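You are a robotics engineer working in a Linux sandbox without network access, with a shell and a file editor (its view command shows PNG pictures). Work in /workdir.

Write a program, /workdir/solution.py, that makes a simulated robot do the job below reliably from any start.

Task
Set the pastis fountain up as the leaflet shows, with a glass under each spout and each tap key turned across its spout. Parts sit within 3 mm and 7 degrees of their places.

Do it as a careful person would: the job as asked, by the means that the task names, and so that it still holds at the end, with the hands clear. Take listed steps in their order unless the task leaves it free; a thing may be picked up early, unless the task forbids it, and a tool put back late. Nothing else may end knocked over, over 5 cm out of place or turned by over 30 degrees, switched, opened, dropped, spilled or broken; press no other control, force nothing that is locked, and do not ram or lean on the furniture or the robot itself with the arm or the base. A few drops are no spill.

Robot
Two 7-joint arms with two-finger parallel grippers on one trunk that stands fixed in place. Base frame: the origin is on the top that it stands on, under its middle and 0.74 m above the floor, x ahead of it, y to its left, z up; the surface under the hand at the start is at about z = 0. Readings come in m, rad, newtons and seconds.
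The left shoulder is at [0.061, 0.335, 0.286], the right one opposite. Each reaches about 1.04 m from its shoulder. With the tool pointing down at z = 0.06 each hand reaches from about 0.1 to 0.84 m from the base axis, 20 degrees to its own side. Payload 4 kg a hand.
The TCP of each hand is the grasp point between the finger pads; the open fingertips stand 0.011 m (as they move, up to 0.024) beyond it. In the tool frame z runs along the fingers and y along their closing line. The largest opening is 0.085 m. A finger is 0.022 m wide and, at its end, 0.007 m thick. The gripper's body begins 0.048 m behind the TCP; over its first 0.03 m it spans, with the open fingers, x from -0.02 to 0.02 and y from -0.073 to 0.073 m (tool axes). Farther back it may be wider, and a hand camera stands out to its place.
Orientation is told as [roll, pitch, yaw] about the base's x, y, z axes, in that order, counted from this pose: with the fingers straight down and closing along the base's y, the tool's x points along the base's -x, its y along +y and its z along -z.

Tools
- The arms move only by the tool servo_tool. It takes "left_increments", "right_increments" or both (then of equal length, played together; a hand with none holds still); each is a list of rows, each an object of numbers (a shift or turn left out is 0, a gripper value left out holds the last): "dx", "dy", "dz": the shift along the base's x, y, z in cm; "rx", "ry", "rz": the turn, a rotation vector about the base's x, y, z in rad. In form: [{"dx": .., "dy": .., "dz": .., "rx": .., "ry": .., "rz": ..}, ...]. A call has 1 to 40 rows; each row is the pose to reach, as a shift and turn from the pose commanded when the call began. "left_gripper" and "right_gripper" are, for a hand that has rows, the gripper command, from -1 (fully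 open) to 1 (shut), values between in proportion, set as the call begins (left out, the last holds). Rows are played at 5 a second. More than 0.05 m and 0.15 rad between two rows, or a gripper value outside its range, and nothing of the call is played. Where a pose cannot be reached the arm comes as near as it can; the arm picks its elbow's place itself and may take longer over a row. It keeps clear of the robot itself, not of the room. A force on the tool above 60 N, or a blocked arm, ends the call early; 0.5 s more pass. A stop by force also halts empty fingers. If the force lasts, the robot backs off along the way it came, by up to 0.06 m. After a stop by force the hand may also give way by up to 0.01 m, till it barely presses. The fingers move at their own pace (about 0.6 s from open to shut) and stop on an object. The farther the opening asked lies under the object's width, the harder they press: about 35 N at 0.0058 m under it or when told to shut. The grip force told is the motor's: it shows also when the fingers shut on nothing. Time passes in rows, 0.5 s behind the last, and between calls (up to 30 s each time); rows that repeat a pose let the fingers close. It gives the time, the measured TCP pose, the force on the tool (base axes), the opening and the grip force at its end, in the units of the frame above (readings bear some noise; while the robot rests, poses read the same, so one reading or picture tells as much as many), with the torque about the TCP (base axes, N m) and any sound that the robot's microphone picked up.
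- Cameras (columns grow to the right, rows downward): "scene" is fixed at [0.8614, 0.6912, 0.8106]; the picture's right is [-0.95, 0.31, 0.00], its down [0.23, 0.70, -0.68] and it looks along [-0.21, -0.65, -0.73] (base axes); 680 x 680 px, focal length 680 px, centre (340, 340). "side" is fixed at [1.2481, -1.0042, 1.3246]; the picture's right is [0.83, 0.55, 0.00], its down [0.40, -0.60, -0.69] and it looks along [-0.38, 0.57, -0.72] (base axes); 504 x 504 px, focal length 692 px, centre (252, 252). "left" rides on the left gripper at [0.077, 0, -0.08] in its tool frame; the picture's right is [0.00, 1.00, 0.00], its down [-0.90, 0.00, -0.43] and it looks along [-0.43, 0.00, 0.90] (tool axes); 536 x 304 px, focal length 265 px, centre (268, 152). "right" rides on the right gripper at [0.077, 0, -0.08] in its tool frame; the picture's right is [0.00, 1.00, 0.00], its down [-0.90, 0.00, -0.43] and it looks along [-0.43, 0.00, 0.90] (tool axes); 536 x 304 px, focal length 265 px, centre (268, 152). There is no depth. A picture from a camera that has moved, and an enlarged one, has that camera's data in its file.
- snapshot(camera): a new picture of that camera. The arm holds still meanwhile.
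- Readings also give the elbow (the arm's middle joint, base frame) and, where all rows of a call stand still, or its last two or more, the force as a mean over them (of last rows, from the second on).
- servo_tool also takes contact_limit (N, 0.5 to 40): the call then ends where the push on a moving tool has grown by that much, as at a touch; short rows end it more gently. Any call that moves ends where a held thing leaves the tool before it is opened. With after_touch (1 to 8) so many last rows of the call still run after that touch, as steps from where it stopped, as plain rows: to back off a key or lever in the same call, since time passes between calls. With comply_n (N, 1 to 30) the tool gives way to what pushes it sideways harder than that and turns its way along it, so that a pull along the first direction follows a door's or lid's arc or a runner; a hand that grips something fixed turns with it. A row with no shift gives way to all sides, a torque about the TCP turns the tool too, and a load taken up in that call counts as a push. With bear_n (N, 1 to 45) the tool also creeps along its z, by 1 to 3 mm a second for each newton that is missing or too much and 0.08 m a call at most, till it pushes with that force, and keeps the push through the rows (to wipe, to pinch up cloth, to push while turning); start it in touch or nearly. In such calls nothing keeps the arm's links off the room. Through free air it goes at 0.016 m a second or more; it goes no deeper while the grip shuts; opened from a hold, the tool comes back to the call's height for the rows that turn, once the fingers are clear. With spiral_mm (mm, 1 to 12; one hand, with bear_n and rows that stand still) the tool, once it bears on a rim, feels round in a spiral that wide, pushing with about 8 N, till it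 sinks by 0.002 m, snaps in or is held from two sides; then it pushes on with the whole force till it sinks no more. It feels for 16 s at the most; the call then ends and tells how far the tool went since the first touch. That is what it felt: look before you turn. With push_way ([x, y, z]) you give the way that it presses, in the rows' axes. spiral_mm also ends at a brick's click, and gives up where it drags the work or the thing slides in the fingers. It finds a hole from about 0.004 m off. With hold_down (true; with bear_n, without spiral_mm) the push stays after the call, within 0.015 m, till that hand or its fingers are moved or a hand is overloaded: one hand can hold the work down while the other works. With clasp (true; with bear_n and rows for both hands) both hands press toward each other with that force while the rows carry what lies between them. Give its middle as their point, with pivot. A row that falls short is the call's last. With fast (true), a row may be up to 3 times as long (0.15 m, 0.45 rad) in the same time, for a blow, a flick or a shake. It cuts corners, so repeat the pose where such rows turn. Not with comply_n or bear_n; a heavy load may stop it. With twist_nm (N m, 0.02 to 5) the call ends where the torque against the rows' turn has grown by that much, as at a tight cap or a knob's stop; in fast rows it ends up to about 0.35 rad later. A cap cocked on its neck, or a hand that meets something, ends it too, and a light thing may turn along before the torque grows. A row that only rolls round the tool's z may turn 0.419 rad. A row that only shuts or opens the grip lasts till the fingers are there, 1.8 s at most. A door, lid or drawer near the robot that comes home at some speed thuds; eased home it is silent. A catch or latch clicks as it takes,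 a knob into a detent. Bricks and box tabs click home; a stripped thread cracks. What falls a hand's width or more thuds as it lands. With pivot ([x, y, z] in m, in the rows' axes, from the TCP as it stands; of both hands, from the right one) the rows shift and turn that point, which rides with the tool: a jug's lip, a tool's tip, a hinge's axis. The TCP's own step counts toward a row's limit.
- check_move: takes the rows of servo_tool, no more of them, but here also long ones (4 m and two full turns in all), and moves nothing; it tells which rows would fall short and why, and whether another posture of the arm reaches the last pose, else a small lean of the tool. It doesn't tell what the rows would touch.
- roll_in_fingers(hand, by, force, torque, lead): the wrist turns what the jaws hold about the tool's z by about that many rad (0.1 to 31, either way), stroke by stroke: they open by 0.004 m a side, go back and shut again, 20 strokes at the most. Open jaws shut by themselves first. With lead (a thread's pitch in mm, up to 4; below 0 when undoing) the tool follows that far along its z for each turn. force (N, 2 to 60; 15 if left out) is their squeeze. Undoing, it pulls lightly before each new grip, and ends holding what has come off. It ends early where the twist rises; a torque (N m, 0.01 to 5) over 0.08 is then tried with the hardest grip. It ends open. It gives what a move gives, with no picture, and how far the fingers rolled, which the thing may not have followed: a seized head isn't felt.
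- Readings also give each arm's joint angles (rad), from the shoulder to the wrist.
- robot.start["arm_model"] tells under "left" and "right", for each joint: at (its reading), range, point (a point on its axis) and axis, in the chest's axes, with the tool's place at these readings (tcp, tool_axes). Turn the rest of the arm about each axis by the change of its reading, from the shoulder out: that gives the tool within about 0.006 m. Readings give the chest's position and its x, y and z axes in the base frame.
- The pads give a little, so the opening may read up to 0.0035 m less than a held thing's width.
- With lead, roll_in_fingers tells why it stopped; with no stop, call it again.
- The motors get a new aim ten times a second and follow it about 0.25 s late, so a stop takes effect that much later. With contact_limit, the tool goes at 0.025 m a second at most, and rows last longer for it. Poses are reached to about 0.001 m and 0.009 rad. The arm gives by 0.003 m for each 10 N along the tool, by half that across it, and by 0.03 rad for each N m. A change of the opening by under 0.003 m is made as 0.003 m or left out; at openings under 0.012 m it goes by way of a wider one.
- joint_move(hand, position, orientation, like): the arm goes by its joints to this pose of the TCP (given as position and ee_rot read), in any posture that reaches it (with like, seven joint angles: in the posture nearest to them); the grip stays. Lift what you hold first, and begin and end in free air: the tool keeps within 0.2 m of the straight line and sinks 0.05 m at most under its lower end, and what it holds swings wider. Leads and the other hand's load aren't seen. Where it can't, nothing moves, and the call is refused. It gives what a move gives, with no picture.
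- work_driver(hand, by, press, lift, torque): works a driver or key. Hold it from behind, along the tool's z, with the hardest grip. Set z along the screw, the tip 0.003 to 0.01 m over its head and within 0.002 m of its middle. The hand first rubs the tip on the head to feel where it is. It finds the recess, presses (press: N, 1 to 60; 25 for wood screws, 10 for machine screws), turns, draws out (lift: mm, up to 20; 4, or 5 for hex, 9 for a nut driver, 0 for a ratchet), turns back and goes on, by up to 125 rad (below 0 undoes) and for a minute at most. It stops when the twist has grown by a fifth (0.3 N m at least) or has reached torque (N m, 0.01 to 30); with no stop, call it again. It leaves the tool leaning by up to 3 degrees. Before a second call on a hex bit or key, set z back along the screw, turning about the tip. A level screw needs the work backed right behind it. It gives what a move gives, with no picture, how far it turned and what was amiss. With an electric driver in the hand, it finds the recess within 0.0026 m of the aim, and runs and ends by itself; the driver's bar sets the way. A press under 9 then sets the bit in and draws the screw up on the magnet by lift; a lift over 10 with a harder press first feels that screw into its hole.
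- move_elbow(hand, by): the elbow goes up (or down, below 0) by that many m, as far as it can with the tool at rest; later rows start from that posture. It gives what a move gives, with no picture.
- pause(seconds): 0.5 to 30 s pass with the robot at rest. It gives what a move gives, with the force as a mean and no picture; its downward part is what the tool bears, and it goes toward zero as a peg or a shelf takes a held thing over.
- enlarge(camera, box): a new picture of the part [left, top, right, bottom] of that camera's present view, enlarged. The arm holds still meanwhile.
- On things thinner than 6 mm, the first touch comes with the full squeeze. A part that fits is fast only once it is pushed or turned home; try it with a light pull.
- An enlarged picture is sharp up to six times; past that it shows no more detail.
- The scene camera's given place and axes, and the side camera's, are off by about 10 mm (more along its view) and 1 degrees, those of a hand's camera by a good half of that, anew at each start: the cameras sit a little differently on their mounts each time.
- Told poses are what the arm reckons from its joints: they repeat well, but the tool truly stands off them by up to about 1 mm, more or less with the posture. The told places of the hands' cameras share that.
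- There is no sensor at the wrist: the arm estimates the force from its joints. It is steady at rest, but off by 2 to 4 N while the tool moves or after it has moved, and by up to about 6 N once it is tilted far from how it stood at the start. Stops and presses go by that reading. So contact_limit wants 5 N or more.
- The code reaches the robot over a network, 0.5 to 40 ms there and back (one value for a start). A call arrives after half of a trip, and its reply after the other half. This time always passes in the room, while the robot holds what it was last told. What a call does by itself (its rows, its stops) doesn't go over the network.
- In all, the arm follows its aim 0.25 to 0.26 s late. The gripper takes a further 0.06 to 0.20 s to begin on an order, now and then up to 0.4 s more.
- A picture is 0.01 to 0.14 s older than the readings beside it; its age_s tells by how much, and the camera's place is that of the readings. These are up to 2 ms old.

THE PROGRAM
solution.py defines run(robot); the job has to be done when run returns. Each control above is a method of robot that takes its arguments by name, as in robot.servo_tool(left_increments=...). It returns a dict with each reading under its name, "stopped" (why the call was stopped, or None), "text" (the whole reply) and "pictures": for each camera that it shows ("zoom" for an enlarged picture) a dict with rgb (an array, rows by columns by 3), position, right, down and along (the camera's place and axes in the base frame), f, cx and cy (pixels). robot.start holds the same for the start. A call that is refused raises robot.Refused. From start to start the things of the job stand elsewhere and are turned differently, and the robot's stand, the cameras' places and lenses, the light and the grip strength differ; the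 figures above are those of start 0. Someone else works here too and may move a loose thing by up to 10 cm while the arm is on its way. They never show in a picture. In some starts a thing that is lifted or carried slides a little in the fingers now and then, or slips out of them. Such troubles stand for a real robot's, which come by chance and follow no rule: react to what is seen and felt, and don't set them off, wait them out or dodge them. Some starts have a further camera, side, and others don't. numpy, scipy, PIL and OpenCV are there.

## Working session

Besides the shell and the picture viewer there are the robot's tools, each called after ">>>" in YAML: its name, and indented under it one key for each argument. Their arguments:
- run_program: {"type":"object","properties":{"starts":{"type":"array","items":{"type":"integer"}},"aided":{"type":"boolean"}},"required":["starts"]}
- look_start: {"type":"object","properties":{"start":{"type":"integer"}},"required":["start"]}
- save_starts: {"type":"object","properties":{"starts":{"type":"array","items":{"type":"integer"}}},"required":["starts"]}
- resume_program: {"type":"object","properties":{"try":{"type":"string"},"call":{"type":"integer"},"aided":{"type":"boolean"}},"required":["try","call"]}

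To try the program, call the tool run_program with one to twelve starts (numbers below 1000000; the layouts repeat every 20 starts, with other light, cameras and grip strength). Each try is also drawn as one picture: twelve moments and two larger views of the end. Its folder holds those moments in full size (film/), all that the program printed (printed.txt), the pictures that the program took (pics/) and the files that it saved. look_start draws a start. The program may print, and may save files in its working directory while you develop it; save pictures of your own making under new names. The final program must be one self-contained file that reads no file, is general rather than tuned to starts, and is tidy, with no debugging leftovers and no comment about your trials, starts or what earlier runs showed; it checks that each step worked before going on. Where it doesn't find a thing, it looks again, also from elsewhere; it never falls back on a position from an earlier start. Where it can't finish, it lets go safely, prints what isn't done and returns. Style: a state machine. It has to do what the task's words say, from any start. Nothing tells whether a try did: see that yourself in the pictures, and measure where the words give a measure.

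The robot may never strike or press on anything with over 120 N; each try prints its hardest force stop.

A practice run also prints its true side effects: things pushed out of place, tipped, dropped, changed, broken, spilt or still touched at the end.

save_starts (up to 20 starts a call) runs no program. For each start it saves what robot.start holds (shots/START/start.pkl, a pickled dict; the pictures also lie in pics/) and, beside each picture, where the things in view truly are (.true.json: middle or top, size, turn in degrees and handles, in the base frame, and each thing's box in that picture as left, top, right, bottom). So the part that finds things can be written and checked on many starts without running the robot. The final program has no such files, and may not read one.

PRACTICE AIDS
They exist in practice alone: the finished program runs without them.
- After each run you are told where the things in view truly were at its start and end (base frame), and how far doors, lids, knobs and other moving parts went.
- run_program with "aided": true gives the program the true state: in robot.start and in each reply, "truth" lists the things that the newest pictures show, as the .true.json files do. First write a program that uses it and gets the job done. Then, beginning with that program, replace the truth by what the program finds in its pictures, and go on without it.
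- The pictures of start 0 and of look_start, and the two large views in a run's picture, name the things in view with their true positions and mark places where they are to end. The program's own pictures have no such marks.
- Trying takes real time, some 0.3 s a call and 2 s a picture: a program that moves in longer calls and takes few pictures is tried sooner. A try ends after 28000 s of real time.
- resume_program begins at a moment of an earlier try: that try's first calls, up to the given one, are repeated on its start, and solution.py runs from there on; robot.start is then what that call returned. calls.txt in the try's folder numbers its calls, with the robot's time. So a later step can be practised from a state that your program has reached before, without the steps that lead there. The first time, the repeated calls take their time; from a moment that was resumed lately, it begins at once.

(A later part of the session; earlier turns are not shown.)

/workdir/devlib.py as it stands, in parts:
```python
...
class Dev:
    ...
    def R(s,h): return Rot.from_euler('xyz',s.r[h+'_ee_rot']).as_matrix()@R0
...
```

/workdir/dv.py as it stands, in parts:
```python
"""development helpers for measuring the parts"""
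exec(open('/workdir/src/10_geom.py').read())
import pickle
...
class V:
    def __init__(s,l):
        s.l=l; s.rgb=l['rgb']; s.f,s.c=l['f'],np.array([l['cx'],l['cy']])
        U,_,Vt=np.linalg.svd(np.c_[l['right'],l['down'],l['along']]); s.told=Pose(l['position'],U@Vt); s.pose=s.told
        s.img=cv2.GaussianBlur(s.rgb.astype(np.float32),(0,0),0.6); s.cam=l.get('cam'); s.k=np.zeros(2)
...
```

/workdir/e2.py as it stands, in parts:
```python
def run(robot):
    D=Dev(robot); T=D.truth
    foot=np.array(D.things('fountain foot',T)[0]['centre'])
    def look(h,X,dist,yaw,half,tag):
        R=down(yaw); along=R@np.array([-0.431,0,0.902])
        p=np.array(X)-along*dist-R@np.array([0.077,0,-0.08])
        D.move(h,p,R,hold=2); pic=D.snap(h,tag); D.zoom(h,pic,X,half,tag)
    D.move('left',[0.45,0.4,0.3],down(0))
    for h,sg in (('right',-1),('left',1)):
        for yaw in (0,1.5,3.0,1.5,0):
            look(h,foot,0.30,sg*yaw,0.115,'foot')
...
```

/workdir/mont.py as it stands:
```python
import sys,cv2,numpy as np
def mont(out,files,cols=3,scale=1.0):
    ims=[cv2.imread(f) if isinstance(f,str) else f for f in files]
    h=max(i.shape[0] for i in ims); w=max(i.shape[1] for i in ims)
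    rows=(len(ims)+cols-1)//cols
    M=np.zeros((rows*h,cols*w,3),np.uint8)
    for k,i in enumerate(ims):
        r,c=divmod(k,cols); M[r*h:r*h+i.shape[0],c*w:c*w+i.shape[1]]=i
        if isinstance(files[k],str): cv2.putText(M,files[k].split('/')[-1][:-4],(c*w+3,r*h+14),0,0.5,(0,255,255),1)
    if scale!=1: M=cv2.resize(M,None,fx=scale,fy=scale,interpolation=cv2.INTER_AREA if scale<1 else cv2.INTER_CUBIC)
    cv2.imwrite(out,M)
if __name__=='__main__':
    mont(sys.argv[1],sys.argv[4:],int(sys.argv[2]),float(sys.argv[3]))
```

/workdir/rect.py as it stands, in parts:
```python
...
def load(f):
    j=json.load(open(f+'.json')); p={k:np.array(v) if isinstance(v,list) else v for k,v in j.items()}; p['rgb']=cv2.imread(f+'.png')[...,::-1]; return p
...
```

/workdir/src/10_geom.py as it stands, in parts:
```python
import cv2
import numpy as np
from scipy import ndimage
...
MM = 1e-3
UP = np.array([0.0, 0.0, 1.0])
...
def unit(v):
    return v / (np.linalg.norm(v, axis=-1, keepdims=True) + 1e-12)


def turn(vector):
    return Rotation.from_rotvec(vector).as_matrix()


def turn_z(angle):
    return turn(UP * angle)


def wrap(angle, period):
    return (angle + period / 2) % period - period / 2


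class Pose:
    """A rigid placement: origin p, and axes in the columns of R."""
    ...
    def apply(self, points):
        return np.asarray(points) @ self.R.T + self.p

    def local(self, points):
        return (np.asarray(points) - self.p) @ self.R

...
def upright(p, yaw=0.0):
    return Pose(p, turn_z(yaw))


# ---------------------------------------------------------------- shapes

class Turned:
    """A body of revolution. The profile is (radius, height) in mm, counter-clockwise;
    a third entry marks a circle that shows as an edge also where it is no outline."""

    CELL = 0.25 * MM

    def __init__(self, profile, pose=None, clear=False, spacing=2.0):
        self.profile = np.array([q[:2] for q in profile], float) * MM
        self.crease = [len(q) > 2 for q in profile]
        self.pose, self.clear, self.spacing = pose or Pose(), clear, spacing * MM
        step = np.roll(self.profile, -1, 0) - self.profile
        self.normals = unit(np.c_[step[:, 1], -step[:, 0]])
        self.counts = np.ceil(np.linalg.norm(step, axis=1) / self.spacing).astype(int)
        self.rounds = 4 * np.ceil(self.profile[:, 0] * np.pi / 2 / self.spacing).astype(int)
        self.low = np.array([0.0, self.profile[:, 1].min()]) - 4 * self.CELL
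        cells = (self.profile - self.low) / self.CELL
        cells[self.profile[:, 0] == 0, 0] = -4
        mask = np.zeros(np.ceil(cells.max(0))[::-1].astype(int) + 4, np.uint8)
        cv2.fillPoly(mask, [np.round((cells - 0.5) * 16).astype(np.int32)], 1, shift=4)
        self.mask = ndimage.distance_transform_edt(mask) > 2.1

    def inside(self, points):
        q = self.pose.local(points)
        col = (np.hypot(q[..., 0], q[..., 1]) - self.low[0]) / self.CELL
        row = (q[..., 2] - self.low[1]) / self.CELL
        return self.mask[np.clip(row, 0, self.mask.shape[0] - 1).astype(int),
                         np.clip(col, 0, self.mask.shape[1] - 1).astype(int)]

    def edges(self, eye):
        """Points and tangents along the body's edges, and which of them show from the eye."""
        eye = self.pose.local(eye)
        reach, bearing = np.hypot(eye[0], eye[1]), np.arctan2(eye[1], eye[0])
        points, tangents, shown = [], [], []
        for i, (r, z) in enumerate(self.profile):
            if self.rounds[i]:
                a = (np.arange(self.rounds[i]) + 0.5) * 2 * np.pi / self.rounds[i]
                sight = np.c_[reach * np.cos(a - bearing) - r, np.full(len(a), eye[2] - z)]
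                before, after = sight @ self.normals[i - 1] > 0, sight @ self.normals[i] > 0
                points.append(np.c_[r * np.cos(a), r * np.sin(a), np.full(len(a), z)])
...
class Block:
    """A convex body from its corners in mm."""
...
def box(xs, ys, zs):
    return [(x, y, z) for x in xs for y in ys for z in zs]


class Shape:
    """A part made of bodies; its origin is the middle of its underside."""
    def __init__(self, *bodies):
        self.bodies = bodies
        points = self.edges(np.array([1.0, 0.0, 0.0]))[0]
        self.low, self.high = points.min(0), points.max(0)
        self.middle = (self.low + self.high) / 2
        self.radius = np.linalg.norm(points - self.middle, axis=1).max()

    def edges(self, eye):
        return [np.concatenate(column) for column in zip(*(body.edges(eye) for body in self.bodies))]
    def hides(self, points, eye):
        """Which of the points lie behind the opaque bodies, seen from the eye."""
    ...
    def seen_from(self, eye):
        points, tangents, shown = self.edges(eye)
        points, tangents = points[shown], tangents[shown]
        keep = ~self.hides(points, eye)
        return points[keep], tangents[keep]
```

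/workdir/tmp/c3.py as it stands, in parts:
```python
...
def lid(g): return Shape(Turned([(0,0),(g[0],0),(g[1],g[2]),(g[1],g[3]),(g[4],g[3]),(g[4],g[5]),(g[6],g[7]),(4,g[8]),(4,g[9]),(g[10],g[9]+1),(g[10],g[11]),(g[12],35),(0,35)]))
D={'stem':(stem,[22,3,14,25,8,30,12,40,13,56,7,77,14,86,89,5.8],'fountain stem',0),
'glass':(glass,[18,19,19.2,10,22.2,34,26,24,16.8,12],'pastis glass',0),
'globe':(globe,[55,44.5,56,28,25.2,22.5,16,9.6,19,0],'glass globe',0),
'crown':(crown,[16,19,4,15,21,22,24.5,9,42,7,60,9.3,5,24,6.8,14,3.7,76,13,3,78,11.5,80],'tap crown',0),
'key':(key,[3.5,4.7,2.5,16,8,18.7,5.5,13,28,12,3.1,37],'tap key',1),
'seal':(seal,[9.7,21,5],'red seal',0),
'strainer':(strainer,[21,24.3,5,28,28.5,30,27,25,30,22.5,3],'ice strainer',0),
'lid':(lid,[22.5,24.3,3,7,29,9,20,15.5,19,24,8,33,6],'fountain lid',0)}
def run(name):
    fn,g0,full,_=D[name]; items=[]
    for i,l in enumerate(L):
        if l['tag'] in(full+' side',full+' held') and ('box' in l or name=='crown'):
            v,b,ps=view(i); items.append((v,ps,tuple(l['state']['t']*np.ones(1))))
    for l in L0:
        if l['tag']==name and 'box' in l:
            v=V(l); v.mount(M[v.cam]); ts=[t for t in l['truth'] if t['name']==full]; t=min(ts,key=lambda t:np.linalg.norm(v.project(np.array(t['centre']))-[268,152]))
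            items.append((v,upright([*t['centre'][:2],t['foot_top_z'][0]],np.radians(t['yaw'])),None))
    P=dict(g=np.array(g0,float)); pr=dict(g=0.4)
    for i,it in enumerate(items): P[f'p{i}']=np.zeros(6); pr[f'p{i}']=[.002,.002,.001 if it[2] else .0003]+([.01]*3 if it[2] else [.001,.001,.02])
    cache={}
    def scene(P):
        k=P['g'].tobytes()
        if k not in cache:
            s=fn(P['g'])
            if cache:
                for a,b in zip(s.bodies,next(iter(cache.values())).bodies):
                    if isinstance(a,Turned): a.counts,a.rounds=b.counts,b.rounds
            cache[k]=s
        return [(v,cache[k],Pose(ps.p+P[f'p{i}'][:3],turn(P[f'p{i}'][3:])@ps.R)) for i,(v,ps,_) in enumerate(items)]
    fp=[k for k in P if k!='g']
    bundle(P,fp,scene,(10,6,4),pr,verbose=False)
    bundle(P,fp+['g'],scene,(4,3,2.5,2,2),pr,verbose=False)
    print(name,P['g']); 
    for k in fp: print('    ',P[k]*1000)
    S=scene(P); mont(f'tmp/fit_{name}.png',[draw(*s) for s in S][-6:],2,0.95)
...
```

```bash
cd /workdir && cat > src/20_parts.py <<'E'


# ---------------------------------------------------------------- the fountain's parts

TABLE, BOARD = 0.0, 12 * MM
QUARTER = np.pi / 2
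DIAGONALS = [turn_z(QUARTER * (k + 0.5)) for k in range(4)]


def rod(start, end, radius):
    along = unit(end - start)
    across = unit(np.cross(along, [0.3, 0.7, 0.1]))
    length = np.linalg.norm(end - start)
    return Turned([(0, 0), (radius, 0), (radius, length), (0, length)],
                  Pose(start * MM, np.c_[across, np.cross(along, across), along]))


def foot_shape():
    ring = [(20.3, 15.6, 1), (23.9, 15.6, 1), (23.9, 20.3), (21.5, 20.3)]
    return Shape(Turned([(0, 0), (114, 0), (114, 13.3), (112.2, 15.6), (0, 15.6)], spacing=6),
                 Turned([(0, 15.6), (28, 15.6, 1), (26.9, 18.85), (0, 18.85)]),
                 Block(box((-5.5, 5.5), (-5.5, 5.5), (18.85, 42))),
                 *(Turned(ring, Pose(R[:, 0] * 80 * MM)) for R in DIAGONALS))


def stem_shape():
    return Shape(Turned([(0, 0), (22, 0, 1), (22, 3.4), (14.1, 24.7), (7.9, 30.2), (12, 39.2), (12.9, 40.2),
                         (12, 41.2), (12, 55), (12.9, 56), (12, 57), (7.1, 76.6), (14, 85.6), (14, 88.7, 1),
                         (0, 88.7)]),
                 Block(box((-5.4, 5.4), (-5.4, 5.4), (88.7, 102)), spacing=1.0))


def glass_shape():
    return Shape(Turned([(0, 0), (18.4, 0), (19.1, 1.5), (19, 10), (21.8, 33.7, 1), (21.95, 35.1, 1),
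                         (25.9, 74, 1), (24, 74, 1), (16.85, 11.8, 1), (0, 11.8)], clear=True))


def crown_shape():
    bodies = [Turned([(0, 0), (16.6, 0), (19, 3.3), (19, 15.2), (21, 22.2), (21, 25, 1), (9, 25), (9, 42),
                      (7, 46, 1), (0, 46)])]
    tap = [(0, 6), (8.95, 6), (8.95, 24, 1), (6.6, 24, 1), (5, 21), (5, 8), (0, 8)]
    for out in (R[:, 0] for R in DIAGONALS):
        bodies += [Turned(tap, Pose(out * 60 * MM)),
                   rod(out * 17 + UP * 14, out * 53 + UP * 14, 3.7),
                   rod(out * 67 + UP * 14, out * 75.7 + UP * 13, 2.9),
                   rod(out * 77.9 + UP * 11.5, out * 80.1 + UP * 5, 2.9)]
    return Shape(*bodies)


def key_shape():
    wing = [(5.4, 1.9, 18.5), (13, 1.9, 27.3), (11.3, 1.9, 37), (5, 3, 19.5), (11.9, 3, 27.6), (10.4, 3, 35.9)]
    return Shape(Turned([(0, 0), (3.4, 0), (4.7, 2.6), (4.7, 16), (8, 16), (8, 18.5), (0, 19)], spacing=1.1),
                 Block([q for x, y, z in wing for q in box((-x, x), (-y, y), (z,))], creases=False, spacing=1.0))


def seal_shape():
    return Shape(Turned([(9.95, 0, 1), (21, 0, 1), (21, 5, 1), (9.95, 5, 1)]))


def globe_shape():
    slopes = np.linspace(-np.arccos(22.5 / 54.9), np.arccos(28 / 54.9), 17)
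    belly = list(zip(54.9 * np.cos(slopes), 56.5 + 44.5 * np.sin(slopes)))
    return Shape(Turned([(9.55, 0), (22.5, 0), (22.5, 16, 1), (9.55, 16, 1)]),
                 Turned([(0, 16), *belly, (28, 110, 1), (25, 110, 1), (25, 95), (0, 95)], clear=True))


def strainer_shape():
    return Shape(Turned([(0, 0), (21, 0), (24.35, 5.5), (24.35, 28), (28.5, 28), (28.5, 30), (27, 30), (27, 41, 1),
                         (25, 41, 1), (25, 30), (22.4, 30), (22.4, 3.3), (0, 3.3)]))


def lid_shape():
    return Shape(Turned([(0, 0), (22.3, 0), (24.15, 3.1), (24.15, 8), (29, 8), (29, 9), (20.2, 16), (4, 19.3),
                         (4, 23.2), (7.9, 24.2), (7.9, 32.5), (5.9, 35), (0, 35)]))


@dataclass(eq=False)
class Kind:
    """A kind of part, and how it is gripped and fitted. Lengths are in m."""

    name: str
    shape: Shape
    period: float = 0.0     # the turn after which it looks the same; 0 if it is round
    stands: float = BOARD   # the height of its underside where it is laid out
    width: float = 0.0      # across the fingers
    opening: float = 0.0    # of the fingers before and after the grip
    pinch: float = 0.0      # height of the fingertips over its underside
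    depth: float = 0.0      # how far it sinks from the mouth of its place to its seat
    play: float = 0.0       # how far it may be off its line as it enters
    stand_off: float = 0.0  # how far aside it is held so that its place shows

    @property
    def height(self):
        return self.shape.high[2]

    @property
    def radius(self):
        return self.shape.girth


FOOT = Kind("foot", foot_shape(), QUARTER, TABLE)
STEM = Kind("stem", stem_shape(), QUARTER, BOARD, 0.0121, 0.030, 0.091, 0.023, 0.0004, 0.035)
GLASS = Kind("glass", glass_shape(), 0, BOARD, 0.0515, 0.070, 0.062, 0.005, 0.0008, 0.045)
CROWN = Kind("crown", crown_shape(), QUARTER, BOARD, 0.0415, 0.060, 0.013, 0.0133, 0.0004, 0.035)
KEY = Kind("tap key", key_shape(), np.pi, 0.014, 0.0059, 0.026, 0.023, 0.016, 0.0006, 0.015)
SEAL = Kind("seal", seal_shape(), 0, 0.022, 0.0418, 0.058, 0.002, 0.021, 0.0006, 0.035)
GLOBE = Kind("globe", globe_shape(), 0, BOARD, 0.0573, 0.075, 0.099, 0.016, 0.0006, 0.080)
STRAINER = Kind("strainer", strainer_shape(), 0, BOARD, 0.0573, 0.072, 0.0315, 0.028, 0.0006, 0.050)
LID = Kind("lid", lid_shape(), 0, BOARD, 0.0161, 0.035, 0.024, 0.008, 0.0006, 0.050)


@dataclass(eq=False)
class Place:
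    """Where a part belongs: on which earlier place, and how it sits in that part's frame."""

    kind: Kind
    base: "Place"
    seat: Pose


def leaflet():
    """The places in the order of the leaflet's steps."""
    foot = Place(FOOT, None, Pose())
    stem = Place(STEM, foot, Pose(UP * 18.85 * MM))
    glasses = [Place(GLASS, foot, Pose(R @ [80 * MM, 0, 15.6 * MM])) for R in DIAGONALS]
    crown = Place(CROWN, stem, Pose(UP * 88.7 * MM))
    keys = [Place(KEY, crown, Pose(R @ [60 * MM, 0, 8 * MM], R @ turn_z(QUARTER))) for R in DIAGONALS]
    seal = Place(SEAL, crown, Pose(UP * 25 * MM))
    globe = Place(GLOBE, crown, Pose(UP * 30 * MM))
    strainer = Place(STRAINER, globe, Pose(UP * 82 * MM))
    lid = Place(LID, strainer, Pose(UP * 33 * MM))
    return [foot, stem, *glasses, crown, *keys, seal, globe, strainer, lid]


@dataclass(eq=False)
class Part:
    """A part as it was last seen."""

    kind: Kind
    pose: Pose
E
cat > src/30_vision.py <<'E'


# ---------------------------------------------------------------- seeing

class View:
    """A picture, the place of its camera, and the pixels that the hand's own load and fingers cover."""

    def __init__(self, picture, mount=None):
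        axes = np.c_[picture["right"], picture["down"], picture["along"]]
        self.told = Pose(picture["position"], Rotation.from_matrix(axes).as_matrix())
        self.mount = mount or Pose()
        self.focal, self.centre = picture["f"], np.array([picture["cx"], picture["cy"]])
        self.image = cv2.GaussianBlur(picture["rgb"].astype(np.float32), (0, 0), 0.6)
        self.free = np.zeros(self.image.shape[:2], np.uint8)
        self.free[3:-3, 3:-3] = 1
        self.grains = {}

    @property
    def pose(self):
        return self.told @ self.mount

    def project(self, points):
        q = self.pose.local(points)
        return self.centre + self.focal * q[..., :2] / np.maximum(q[..., 2:], 0.005)

    def scale(self, point):
        """Pixels for each m, at that point."""
        return self.focal / max(self.pose.local(point)[2], 0.02)

    def covered(self, outlines):
        """The same view, less the pixels behind each of these sets of points."""
        view = copy.copy(self)
        view.free = self.free.copy()
        for points in outlines:
            hull = cv2.convexHull(np.round(self.project(points)).astype(np.int32))
            cv2.fillConvexPoly(view.free, hull, 0)
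            cv2.polylines(view.free, [hull], True, 0, max(3, round(3 * MM * self.scale(points.mean(0)))))
        return view

    def cells(self, pixels):
        rows, cols = self.free.shape
        return np.clip(pixels[..., 1], 0, rows - 1).astype(int), np.clip(pixels[..., 0], 0, cols - 1).astype(int)

    def shows(self, points):
        return self.free[self.cells(self.project(points))] > 0

    def normals(self, points, tangents):
        along = unit(self.project(points + tangents * 1e-4) - self.project(points))
        return np.c_[-along[:, 1], along[:, 0]]

    def edges_of(self, shape, pose, others=()):
        """The edge points of a shape that should show in this view, and their normals in the picture."""
        eye = self.pose.p
        points, tangents = shape.seen_from(pose.local(eye))
        points, tangents = pose.apply(points), tangents @ pose.R.T
        keep = self.shows(points)
        for other in others:
            keep[keep] = ~other.kind.shape.hides(other.pose.local(points[keep]), other.pose.local(eye))
        return points[keep], self.normals(points[keep], tangents[keep])

    def grain(self, blur):
        """For each pixel a complex number: its angle is twice that of the edge there, its size (0 to 1)
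        tells how plain that edge is."""
        blur = round(float(np.clip(blur, 0.7, 6.0)), 1)
        if blur not in self.grains:
            gx, gy = (cv2.Sobel(self.image, cv2.CV_32F, dx, 1 - dx, scale=1 / 8) for dx in (1, 0))
            xx, yy, xy = (cv2.GaussianBlur(g.sum(-1), (0, 0), blur) for g in (gx * gx, gy * gy, gx * gy))
            self.grains[blur] = (xx - yy + 2j * xy) / (xx + yy + 3 * np.percentile(xx + yy, 30) + 4)
        return self.grains[blur]

    def edge_offsets(self, points, normals, window):
        """How many pixels along its normal the picture's edge lies from each point, and a weight for each."""
        steps = np.arange(-window - 1.5, window + 1.51, 0.5)
        sideways = np.array([-1.5, 0, 1.5])[:, None] * (normals[:, None, None, ::-1] * [1, -1])
        probes = self.project(points)[:, None, None] + steps[:, None, None] * normals[:, None, None] + sideways
        probes = (probes - 0.5).astype(np.float32).reshape(len(points), -1, 2)
        strips = cv2.remap(self.image, probes, None, cv2.INTER_LINEAR, borderMode=cv2.BORDER_REPLICATE)
        strips = strips.reshape(len(points), len(steps), 3, 3).mean(2)
        slope = np.linalg.norm(strips[:, 2:] - strips[:, :-2], axis=-1)
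        before, here, after, steps = slope[:, :-2], slope[:, 1:-1], slope[:, 2:], steps[2:-2]
        merit = here * ((here >= before) & (here > after)) * np.exp(-0.5 * (steps / (0.6 * window)) ** 2)
        best = np.arange(len(points)), merit.argmax(1)
        a, b, c = before[best], here[best], after[best]
        offsets = steps[best[1]] + 0.25 * (a - c) / np.minimum(a - 2 * b + c, -1e-6)
        return np.where(merit[best] > 2, offsets, 0), np.where(merit[best] > 2, b / (b + 12), 0)


def scan(shape, pose, shifts, views, blur, others=(), samples=120):
    """For each shift of the pose: how well (-1 to 1) the shape's edges run along edges in the views."""
    total, count = np.zeros(len(shifts)), np.zeros(len(shifts))
    for view in views:
        eye = view.pose.p
        points, tangents = shape.seen_from(pose.local(eye))
        pick = np.linspace(0, len(points) - 1, min(samples, len(points))).astype(int)
        points, tangents = pose.apply(points[pick]), tangents[pick] @ pose.R.T
        open_to_view = np.ones(len(points), bool)
        for other in others:
            open_to_view &= ~other.kind.shape.hides(other.pose.local(points), other.pose.local(eye))
        across = np.conj(view.normals(points, tangents) @ [1, 1j]) ** 2
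        cells = view.cells(view.project(points + shifts[:, None]))
        seen = view.free[cells] * open_to_view
        grain = view.grain(blur * view.scale(pose.apply(shape.middle)))
        total += ((grain[cells] * across).real * seen).mean(1)
        count += seen.mean(1)
    return total / np.maximum(count, 0.3 * len(views))


def agreement(shape, pose, views, others=()):
    return scan(shape, pose, np.zeros((1, 3)), views, 0.0, others, 600)[0]


def fit(shape, pose, views, slack, reach=3 * MM, others=(), prior=None, mount_slack=None):
    """The pose that lays the shape's edges on those of the views. slack is the likely error of the prior
    pose: three shifts and three turns. With mount_slack the views' common mount is fitted too."""
    prior = prior or pose
    stiffness = np.r_[slack, [1e-9] * 6 if mount_slack is None else mount_slack] ** -2.0
    for window in reach * np.array([1, 0.7, 0.4, 0.25, 0.15]):
        rows, gaps, weights, widths = [], [], [], []
        for view in views:
            points, normals = view.edges_of(shape, pose, others)
            if len(points):
                pixels = max(2.0, window * view.scale(pose.apply(shape.middle)))
                offsets, strengths = view.edge_offsets(points, normals, pixels)
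                q = view.pose.local(points)
                pull = view.focal / q[:, 2:] * np.c_[normals, -(normals * q[:, :2]).sum(1) / q[:, 2]]
                push = pull @ view.pose.R.T
                rows.append(np.c_[push, np.cross(points - pose.p, push), -pull, -np.cross(q, pull)])
                gaps.append(offsets)
                weights.append(strengths)
                widths.append(np.full(len(points), pixels / 4))
        if not rows:
            break
        rows, gaps, weights, widths = (np.concatenate(column) for column in (rows, gaps, weights, widths))
        mount = views[0].mount
        drift = np.r_[pose.p - prior.p, turn_between(prior.R, pose.R), mount.p, turn_between(np.eye(3), mount.R)]
        if mount_slack is None:
            drift[6:] = 0
        step = np.zeros(12)
        for _ in range(10):
            trust = 0.2 * weights / (1 + ((rows @ step - gaps) / widths) ** 2)
            step = np.linalg.solve(rows.T @ (trust[:, None] * rows) + np.diag(stiffness),
                                   rows.T @ (trust * gaps) - stiffness * drift)
        pose = Pose(pose.p + step[:3], turn(step[3:6]) @ pose.R)
        if mount_slack is not None:
            for view in views:
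                view.mount = mount @ Pose(step[6:9], turn(step[9:]))
    return pose


def grid(half, step):
    line = np.arange(-half + step / 2, half, step)
    return np.array([(x, y, 0) for x in line for y in line])


def standing(shift, yaw=0.2, height=0.1 * MM):
    """The slack of a part that stands upright."""
    return np.array([shift, shift, height, 1e-4, 1e-4, yaw])


def yaws_of(kind):
    """The turns that have to be tried to find a part."""
    return np.arange(0, kind.period, min(0.4, 6 * MM / kind.radius)) if kind.period else [0.0]


def search(kind, views, centre, half, heights, others=(), most=6):
    """The likeliest standing poses of a kind of part in a square about a point, as (agreement, pose)."""
    tile = min(half, 0.04)
    shifts, peaks = grid(tile, min(2.5 * MM, tile / 4)), []
    for middle in grid(tile * np.ceil(half / tile), 2 * tile) + [*centre[:2], 0]:
        near = [view for view in views if view.shows(middle + grid(1.5 * tile, tile)).any()]
        for height in heights if near else ():
            poses = [upright(middle + UP * height, yaw) for yaw in yaws_of(kind)]
            scores = np.array([scan(kind.shape, pose, shifts, near, 1.5 * MM) for pose in poses])
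            turned, shifted = np.unravel_index(scores.argmax(), scores.shape)
            peaks.append((scores.max(), poses[turned].shifted(shifts[shifted])))
    found = []
    for _, pose in sorted(peaks, key=lambda peak: -peak[0])[:most]:
        pose = fit(kind.shape, pose, views, standing(0.01, 0.3 if kind.period else 1e-4), others=others)
        found.append((agreement(kind.shape, pose, views, others), pose))
    return sorted(found, key=lambda find: -find[0])
E
python3 - <<'E'
s=open('/workdir/src/10_geom.py').read()
s=s.replace('''import cv2
import numpy as np''','''import copy
from dataclasses import dataclass

import cv2
import numpy as np''')
s=s.replace('''def wrap(angle''','''def turn_between(start, end):
    return Rotation.from_matrix(end @ start.T).as_rotvec()


def wrap(angle''')
s=s.replace('''        self.radius = np.linalg.norm(points - self.middle, axis=1).max()
''','''        self.radius = np.linalg.norm(points - self.middle, axis=1).max()
        self.girth = np.linalg.norm(points[:, :2], axis=1).max()
''')
open('/workdir/src/10_geom.py','w').write(s)
E
cat > lib.py <<'E'
import glob,pickle,time
for _f in sorted(glob.glob('/workdir/src/[1-5]*.py')): exec(compile(open(_f).read(),_f,'exec'))
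from mont import mont
np.set_printoptions(precision=4,suppress=True,linewidth=200)
NAMES={'fountain foot':FOOT,'fountain stem':STEM,'pastis glass':GLASS,'tap crown':CROWN,'tap key':KEY,'red seal':SEAL,'glass globe':GLOBE,'ice strainer':STRAINER,'fountain lid':LID}
def tpose(t): return upright([*t['centre'][:2],t['foot_top_z'][0]],np.radians(t['yaw']))
def draw(v,sh,ps,scale=2,im=None,col=(0,255,0),others=()):
    if im is None:
        im=np.clip(v.image[...,::-1],0,255); im=(im*(0.6+0.4*v.free[...,None])).astype(np.uint8)
        im=cv2.resize(im,None,fx=scale,fy=scale,interpolation=cv2.INTER_CUBIC)
    X,_=v.edges_of(sh,ps,others)
    for u in v.project(X)*scale-0.5:
        if np.abs(u).max()<1e4: cv2.circle(im,tuple(np.round(u*16).astype(int)),12,col,-1,cv2.LINE_AA,4)
    return im
E
cat > tmp/t1.py <<'E'
import sys; sys.path.insert(0,'/workdir')
from lib import *
L=pickle.load(open('runs/003_start0/log.pkl','rb'))
M={'left':[-.0047,-.0052,-.0011,-.0109,.0123,-.0059],'right':[.0037,-.0025,-.0037,.0052,-.0002,.0084]}
def view(i):
    m=np.array(M[L[i]['cam']]); return View(L[i],Pose(m[:3],turn(m[3:])))
for idx,c,kinds in (((18,20),[0.6,-0.24],(STEM,GLASS,CROWN,KEY,SEAL)),((46,48),[0.6,0.33],(GLASS,KEY,GLOBE,STRAINER,LID))):
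    vs=[view(i) for i in idx]
    for k in kinds:
        t=time.time(); f=search(k,vs,c,0.2,[k.stands]); print(k.name,round(time.time()-t,1))
        for s,p in f: print('   ',round(s,2),p.p,round(np.degrees(p.yaw)))
E
python3 tmp/t1.py
```

```text
stem 5.4
    0.75 [ 0.6974 -0.1427  0.012 ] 78
    0.28 [ 0.7427 -0.234   0.012 ] 0
    0.24 [ 0.7587 -0.1899  0.012 ] 63
    0.21 [ 0.6762 -0.3209  0.012 ] 16
    0.2 [ 0.6831 -0.0617  0.012 ] 0
    0.16 [ 0.7188 -0.0436  0.012 ] 47
glass 1.1
    0.46 [ 0.698  -0.2307  0.012 ] 0
    0.34 [ 0.4259 -0.266   0.012 ] 0
    0.32 [ 0.481  -0.2991  0.012 ] 0
    0.32 [ 0.4806 -0.2996  0.012 ] 0
    0.3 [ 0.6063 -0.0429  0.012 ] 0
    0.23 [ 0.7345 -0.0799  0.012 ] 0
crown 86.3
    0.66 [ 0.5545 -0.1814  0.012 ] 0
    0.26 [ 0.6254 -0.086   0.012 ] 16
    0.19 [ 0.6405 -0.0974  0.012 ] 88
    0.18 [ 0.563  -0.1696  0.012 ] 12
    0.11 [ 0.7796 -0.1349  0.012 ] 27
    0.06 [ 0.7825 -0.0747  0.012 ] 42
tap key 5.6
    0.63 [ 0.5555 -0.3165  0.014 ] 90
    0.4 [ 0.648  -0.0557  0.014 ] 13
    0.31 [ 0.6342 -0.0633  0.014 ] 12
    0.27 [ 0.6557 -0.3271  0.014 ] 158
    0.25 [ 0.6431 -0.2761  0.014 ] 1
    0.25 [ 0.4434 -0.4336  0.014 ] 87
seal 0.6
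    0.92 [ 0.4853 -0.3067  0.022 ] 0
    0.92 [ 0.485  -0.3066  0.022 ] 0
    0.48 [ 0.6854 -0.1454  0.022 ] 0
    0.43 [ 0.5604 -0.1805  0.022 ] 0
    0.42 [ 0.5604 -0.1809  0.022 ] 0
    0.27 [ 0.7629 -0.0839  0.022 ] 0
glass 1.1
    0.54 [0.5076 0.434  0.012 ] 0
    0.44 [0.5972 0.4272 0.012 ] 0
    0.31 [0.5289 0.3028 0.012 ] 0
    0.3 [0.5994 0.145  0.012 ] 0
    0.29 [0.6125 0.2533 0.012 ] 0
    0.28 [0.5311 0.1302 0.012 ] 0
tap key 5.2
    0.51 [0.683  0.3661 0.014 ] 86
    0.5 [0.4552 0.3919 0.014 ] 86
    0.47 [0.7171 0.4238 0.014 ] 84
    0.39 [0.4492 0.3112 0.014 ] 86
    0.37 [0.7914 0.4761 0.014 ] 53
    0.28 [0.5313 0.2134 0.014 ] -2
globe 2.1
    0.64 [0.5225 0.2979 0.012 ] 0
    0.23 [0.4143 0.3013 0.012 ] 0
    0.22 [0.519  0.2884 0.012 ] 0
    0.22 [0.7882 0.1572 0.012 ] 0
    0.21 [0.4204 0.3871 0.012 ] 0
    0.18 [0.413  0.2814 0.012 ] 0
strainer 1.1
    0.74 [0.6315 0.2546 0.012 ] 0
    0.51 [0.524  0.1299 0.012 ] 0
    0.38 [0.6875 0.2878 0.012 ] 0
    0.36 [0.6787 0.2924 0.012 ] 0
    0.32 [0.5808 0.1468 0.012 ] 0
    0.23 [0.4714 0.2422 0.012 ] 0
lid 0.9
    0.66 [0.7135 0.2927 0.012 ] 0
    0.43 [0.648  0.2563 0.012 ] 0
    0.32 [0.4966 0.4377 0.012 ] 0
    0.29 [0.7857 0.1694 0.012 ] 0
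    0.29 [0.7856 0.273  0.012 ] 0
    0.26 [0.4793 0.2331 0.012 ] 0
```

```bash
cd /workdir && python3 - <<'E'
s=open('/workdir/src/10_geom.py').read()
i=s.index('# ---------------------------------------------------------------- shapes')
s=s[:i]+'''# ---------------------------------------------------------------- shapes

def spread(counts):
    """Cuts each piece into that many bits; gives each bit's piece, and its middle (0 to 1) along the piece."""
    piece = np.repeat(np.arange(len(counts)), counts)
    return piece, np.concatenate([(np.arange(n) + 0.5) / max(n, 1) for n in counts])


class Turned:
    """A body of revolution. The profile is (radius, height) in mm, counter-clockwise;
    a third entry marks a circle that shows as an edge also where it is no outline."""

    CELL = 0.25 * MM

    def __init__(self, profile, pose=None, clear=False, spacing=2.0):
        self.pose, self.clear = pose or Pose(), clear
        self.profile = np.array([q[:2] for q in profile], float) * MM
        self.crease = np.array([len(q) > 2 for q in profile])
        self.step = np.roll(self.profile, -1, 0) - self.profile
        self.normals = unit(np.c_[self.step[:, 1], -self.step[:, 0]])
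        self.circle, share = spread(4 * np.ceil(self.profile[:, 0] * np.pi / 2 / (spacing * MM)).astype(int))
        self.outward = np.c_[np.cos(2 * np.pi * share), np.sin(2 * np.pi * share)]
        walls = (self.normals[:, 0] > 1e-6) * np.linalg.norm(self.step, axis=1)
        self.wall, self.share = spread(np.ceil(walls / (spacing * MM)).astype(int))
        radius, height = self.profile[self.circle].T
        self.rims = np.c_[self.outward * radius[:, None], height]
        self.corners = self.pose.apply(self.rims)
        self.low = np.array([0.0, self.profile[:, 1].min()]) - 4 * self.CELL
        cells = (self.profile - self.low) / self.CELL
        cells[self.profile[:, 0] == 0, 0] = -4
        mask = np.zeros(np.ceil(cells.max(0))[::-1].astype(int) + 4, np.uint8)
        cv2.fillPoly(mask, [np.round((cells - 0.5) * 16).astype(np.int32)], 1, shift=4)
        self.mask = ndimage.distance_transform_edt(mask) > 2.1

    def inside(self, points):
        q = self.pose.local(points)
        col = (np.hypot(q[..., 0], q[..., 1]) - self.low[0]) / self.CELL
        row = (q[..., 2] - self.low[1]) / self.CELL
        return self.mask[np.clip(row, 0, self.mask.shape[0] - 1).astype(int),
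                         np.clip(col, 0, self.mask.shape[1] - 1).astype(int)]

    def edges(self, eye):
        """Points and tangents along the circles and outlines that are edges, seen from the eye."""
        eye = self.pose.local(eye)
        sight = np.c_[self.outward @ eye[:2], np.full(len(self.rims), eye[2])] - self.profile[self.circle]
        before, after = ((sight * self.normals[i]).sum(1) > 0 for i in (self.circle - 1, self.circle))
        shown = (before != after) | (self.crease[self.circle] & (before | self.clear))
        points, tangents = [self.rims[shown]], [self.outward[shown] @ [[0, 1, 0], [-1, 0, 0]]]
        start, step, normal = self.profile[self.wall], self.step[self.wall], self.normals[self.wall]
        cosine = (start[:, 0] - normal[:, 1] * (eye[2] - start[:, 1]) / normal[:, 0]) / (np.hypot(*eye[:2]) + 1e-9)
        shown = np.abs(cosine) < 1
        spot, step = (start + self.share[:, None] * step)[shown], step[shown]
        for side in (-1, 1):
            angle = np.arctan2(eye[1], eye[0]) + side * np.arccos(cosine[shown])
            outward = np.c_[np.cos(angle), np.sin(angle)]
            points.append(np.c_[outward * spot[:, :1], spot[:, 1]])
            tangents.append(unit(np.c_[outward * step[:, :1], step[:, 1]]))
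        return self.pose.apply(np.vstack(points)), np.vstack(tangents) @ self.pose.R.T


class Block:
    """A convex body from its corners in mm."""

    clear = False

    def __init__(self, corners, creases=True, spacing=1.5):
        self.corners, self.creases = np.array(corners, float) * MM, creases
        hull = ConvexHull(self.corners)
        self.planes = hull.equations
        points, tangents, faces = [], [], []
        for i, simplex in enumerate(hull.simplices):
            for k, j in enumerate(hull.neighbors[i]):
                if j > i and self.planes[i, :3] @ self.planes[j, :3] < 0.999:
                    a, b = self.corners[np.delete(simplex, k)]
                    count = int(np.linalg.norm(b - a) / (spacing * MM))
                    for n in range(count):
                        points.append(a + (b - a) * (n + 1) / (count + 1))
                        tangents.append(unit(b - a))
                        faces.append((i, j))
        self.points, self.tangents, self.faces = np.array(points), np.array(tangents), np.array(faces)

    def inside(self, points):
        return (points @ self.planes[:, :3].T + self.planes[:, 3]).max(-1) < -0.3 * MM

    def edges(self, eye):
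        facing = (self.planes[:, :3] @ eye + self.planes[:, 3] > 0)[self.faces].sum(1)
        shown = (facing == 1) | (self.creases & (facing == 2))
        return self.points[shown], self.tangents[shown]


def box(xs, ys, zs):
    return [(x, y, z) for x in xs for y in ys for z in zs]


class Shape:
    """A part made of bodies; its origin is the middle of its underside."""

    def __init__(self, *bodies):
        self.bodies = bodies
        self.corners = np.vstack([body.corners for body in bodies])
        self.middle = (self.corners.min(0) + self.corners.max(0)) / 2
        self.height = self.corners[:, 2].max()
        self.radius = np.linalg.norm(self.corners[:, :2], axis=1).max()
        self.opaque = [body for body in bodies if not body.clear]
        self.bounds = np.array([(body.corners.min(0), body.corners.max(0)) for body in self.opaque])

    def hides(self, points, eye):
        """Which of the points lie behind the opaque bodies, seen from the eye."""
        hidden = np.zeros(len(points), bool)
        if not self.opaque:
            return hidden
        way = unit(eye - points)
        walls = (self.bounds[:, :, None] - points) / (way + 1e-12)
        enters = np.maximum(walls.min(1).max(-1), 0.5 * MM)
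        leaves = np.minimum(walls.max(1).min(-1), np.linalg.norm(eye - points, axis=1))
        for body, enter, leave in zip(self.opaque, enters, leaves):
            hit = np.flatnonzero((leave > enter) & ~hidden)
            if len(hit):
                steps = np.linspace(0, 1, int(np.clip((leave - enter)[hit].max() / (0.6 * MM), 4, 150)))
                along = enter[hit, None] + (leave - enter)[hit, None] * steps
                hidden[hit] = body.inside(points[hit, None] + along[..., None] * way[hit, None]).any(1)
        return hidden

    def seen_from(self, eye, most=2000):
        """Points and tangents along the edges that show from the eye."""
        points, tangents = (np.vstack(column) for column in zip(*(body.edges(eye) for body in self.bodies)))
        pick = np.linspace(0, len(points) - 1, min(most, len(points))).astype(int)
        pick = pick[~self.hides(points[pick], eye)]
        return points[pick], tangents[pick]
'''
open('/workdir/src/10_geom.py','w').write(s)
s=open('/workdir/src/30_vision.py').read()
s=s.replace('''        points, tangents = shape.seen_from(pose.local(eye))
        pick = np.linspace(0, len(points) - 1, min(samples, len(points))).astype(int)
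        points, tangents = pose.apply(points[pick]), tangents[pick] @ pose.R.T
''','''        points, tangents = shape.seen_from(pose.local(eye), samples)
        points, tangents = pose.apply(points), tangents @ pose.R.T
''').replace('samples=120','samples=160').replace('0.0, others, 600','0.0, others, 800').replace('kind.radius','kind.shape.radius')
open('/workdir/src/30_vision.py','w').write(s)
s=open('/workdir/src/20_parts.py').read()
i=s.index('''
    @property
    def height'''); j=s.index('\n\nFOOT = ')
s=s[:i]+s[j:]
open('/workdir/src/20_parts.py','w').write(s)
E
python3 tmp/t1.py | grep -A2 '^[a-z]'
```

```text
stem 4.4
    0.76 [ 0.6974 -0.1427  0.012 ] 16
    0.27 [ 0.7428 -0.2339  0.012 ] 63
--
glass 1.2
    0.46 [ 0.698  -0.2307  0.012 ] 0
    0.34 [ 0.4259 -0.266   0.012 ] 0
--
crown 21.8
    0.65 [ 0.5545 -0.1814  0.012 ] 0
    0.25 [ 0.6254 -0.086   0.012 ] 16
--
tap key 6.3
    0.63 [ 0.5555 -0.3165  0.014 ] 90
    0.36 [ 0.6407 -0.0601  0.014 ] 14
--
seal 1.2
    0.92 [ 0.4853 -0.3067  0.022 ] 0
    0.92 [ 0.485  -0.3066  0.022 ] 0
--
glass 0.9
    0.54 [0.5076 0.434  0.012 ] 0
    0.44 [0.5972 0.4272 0.012 ] 0
--
tap key 4.4
    0.51 [0.683  0.3661 0.014 ] 86
    0.5 [0.4552 0.3919 0.014 ] 86
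--
globe 1.2
    0.64 [0.5225 0.2979 0.012 ] 0
    0.24 [0.4143 0.3002 0.012 ] 0
--
strainer 0.6
    0.74 [0.6315 0.2546 0.012 ] 0
    0.5 [0.5273 0.1316 0.012 ] 0
--
lid 0.5
    0.66 [0.7135 0.2927 0.012 ] 0
    0.43 [0.648  0.2563 0.012 ] 0
```

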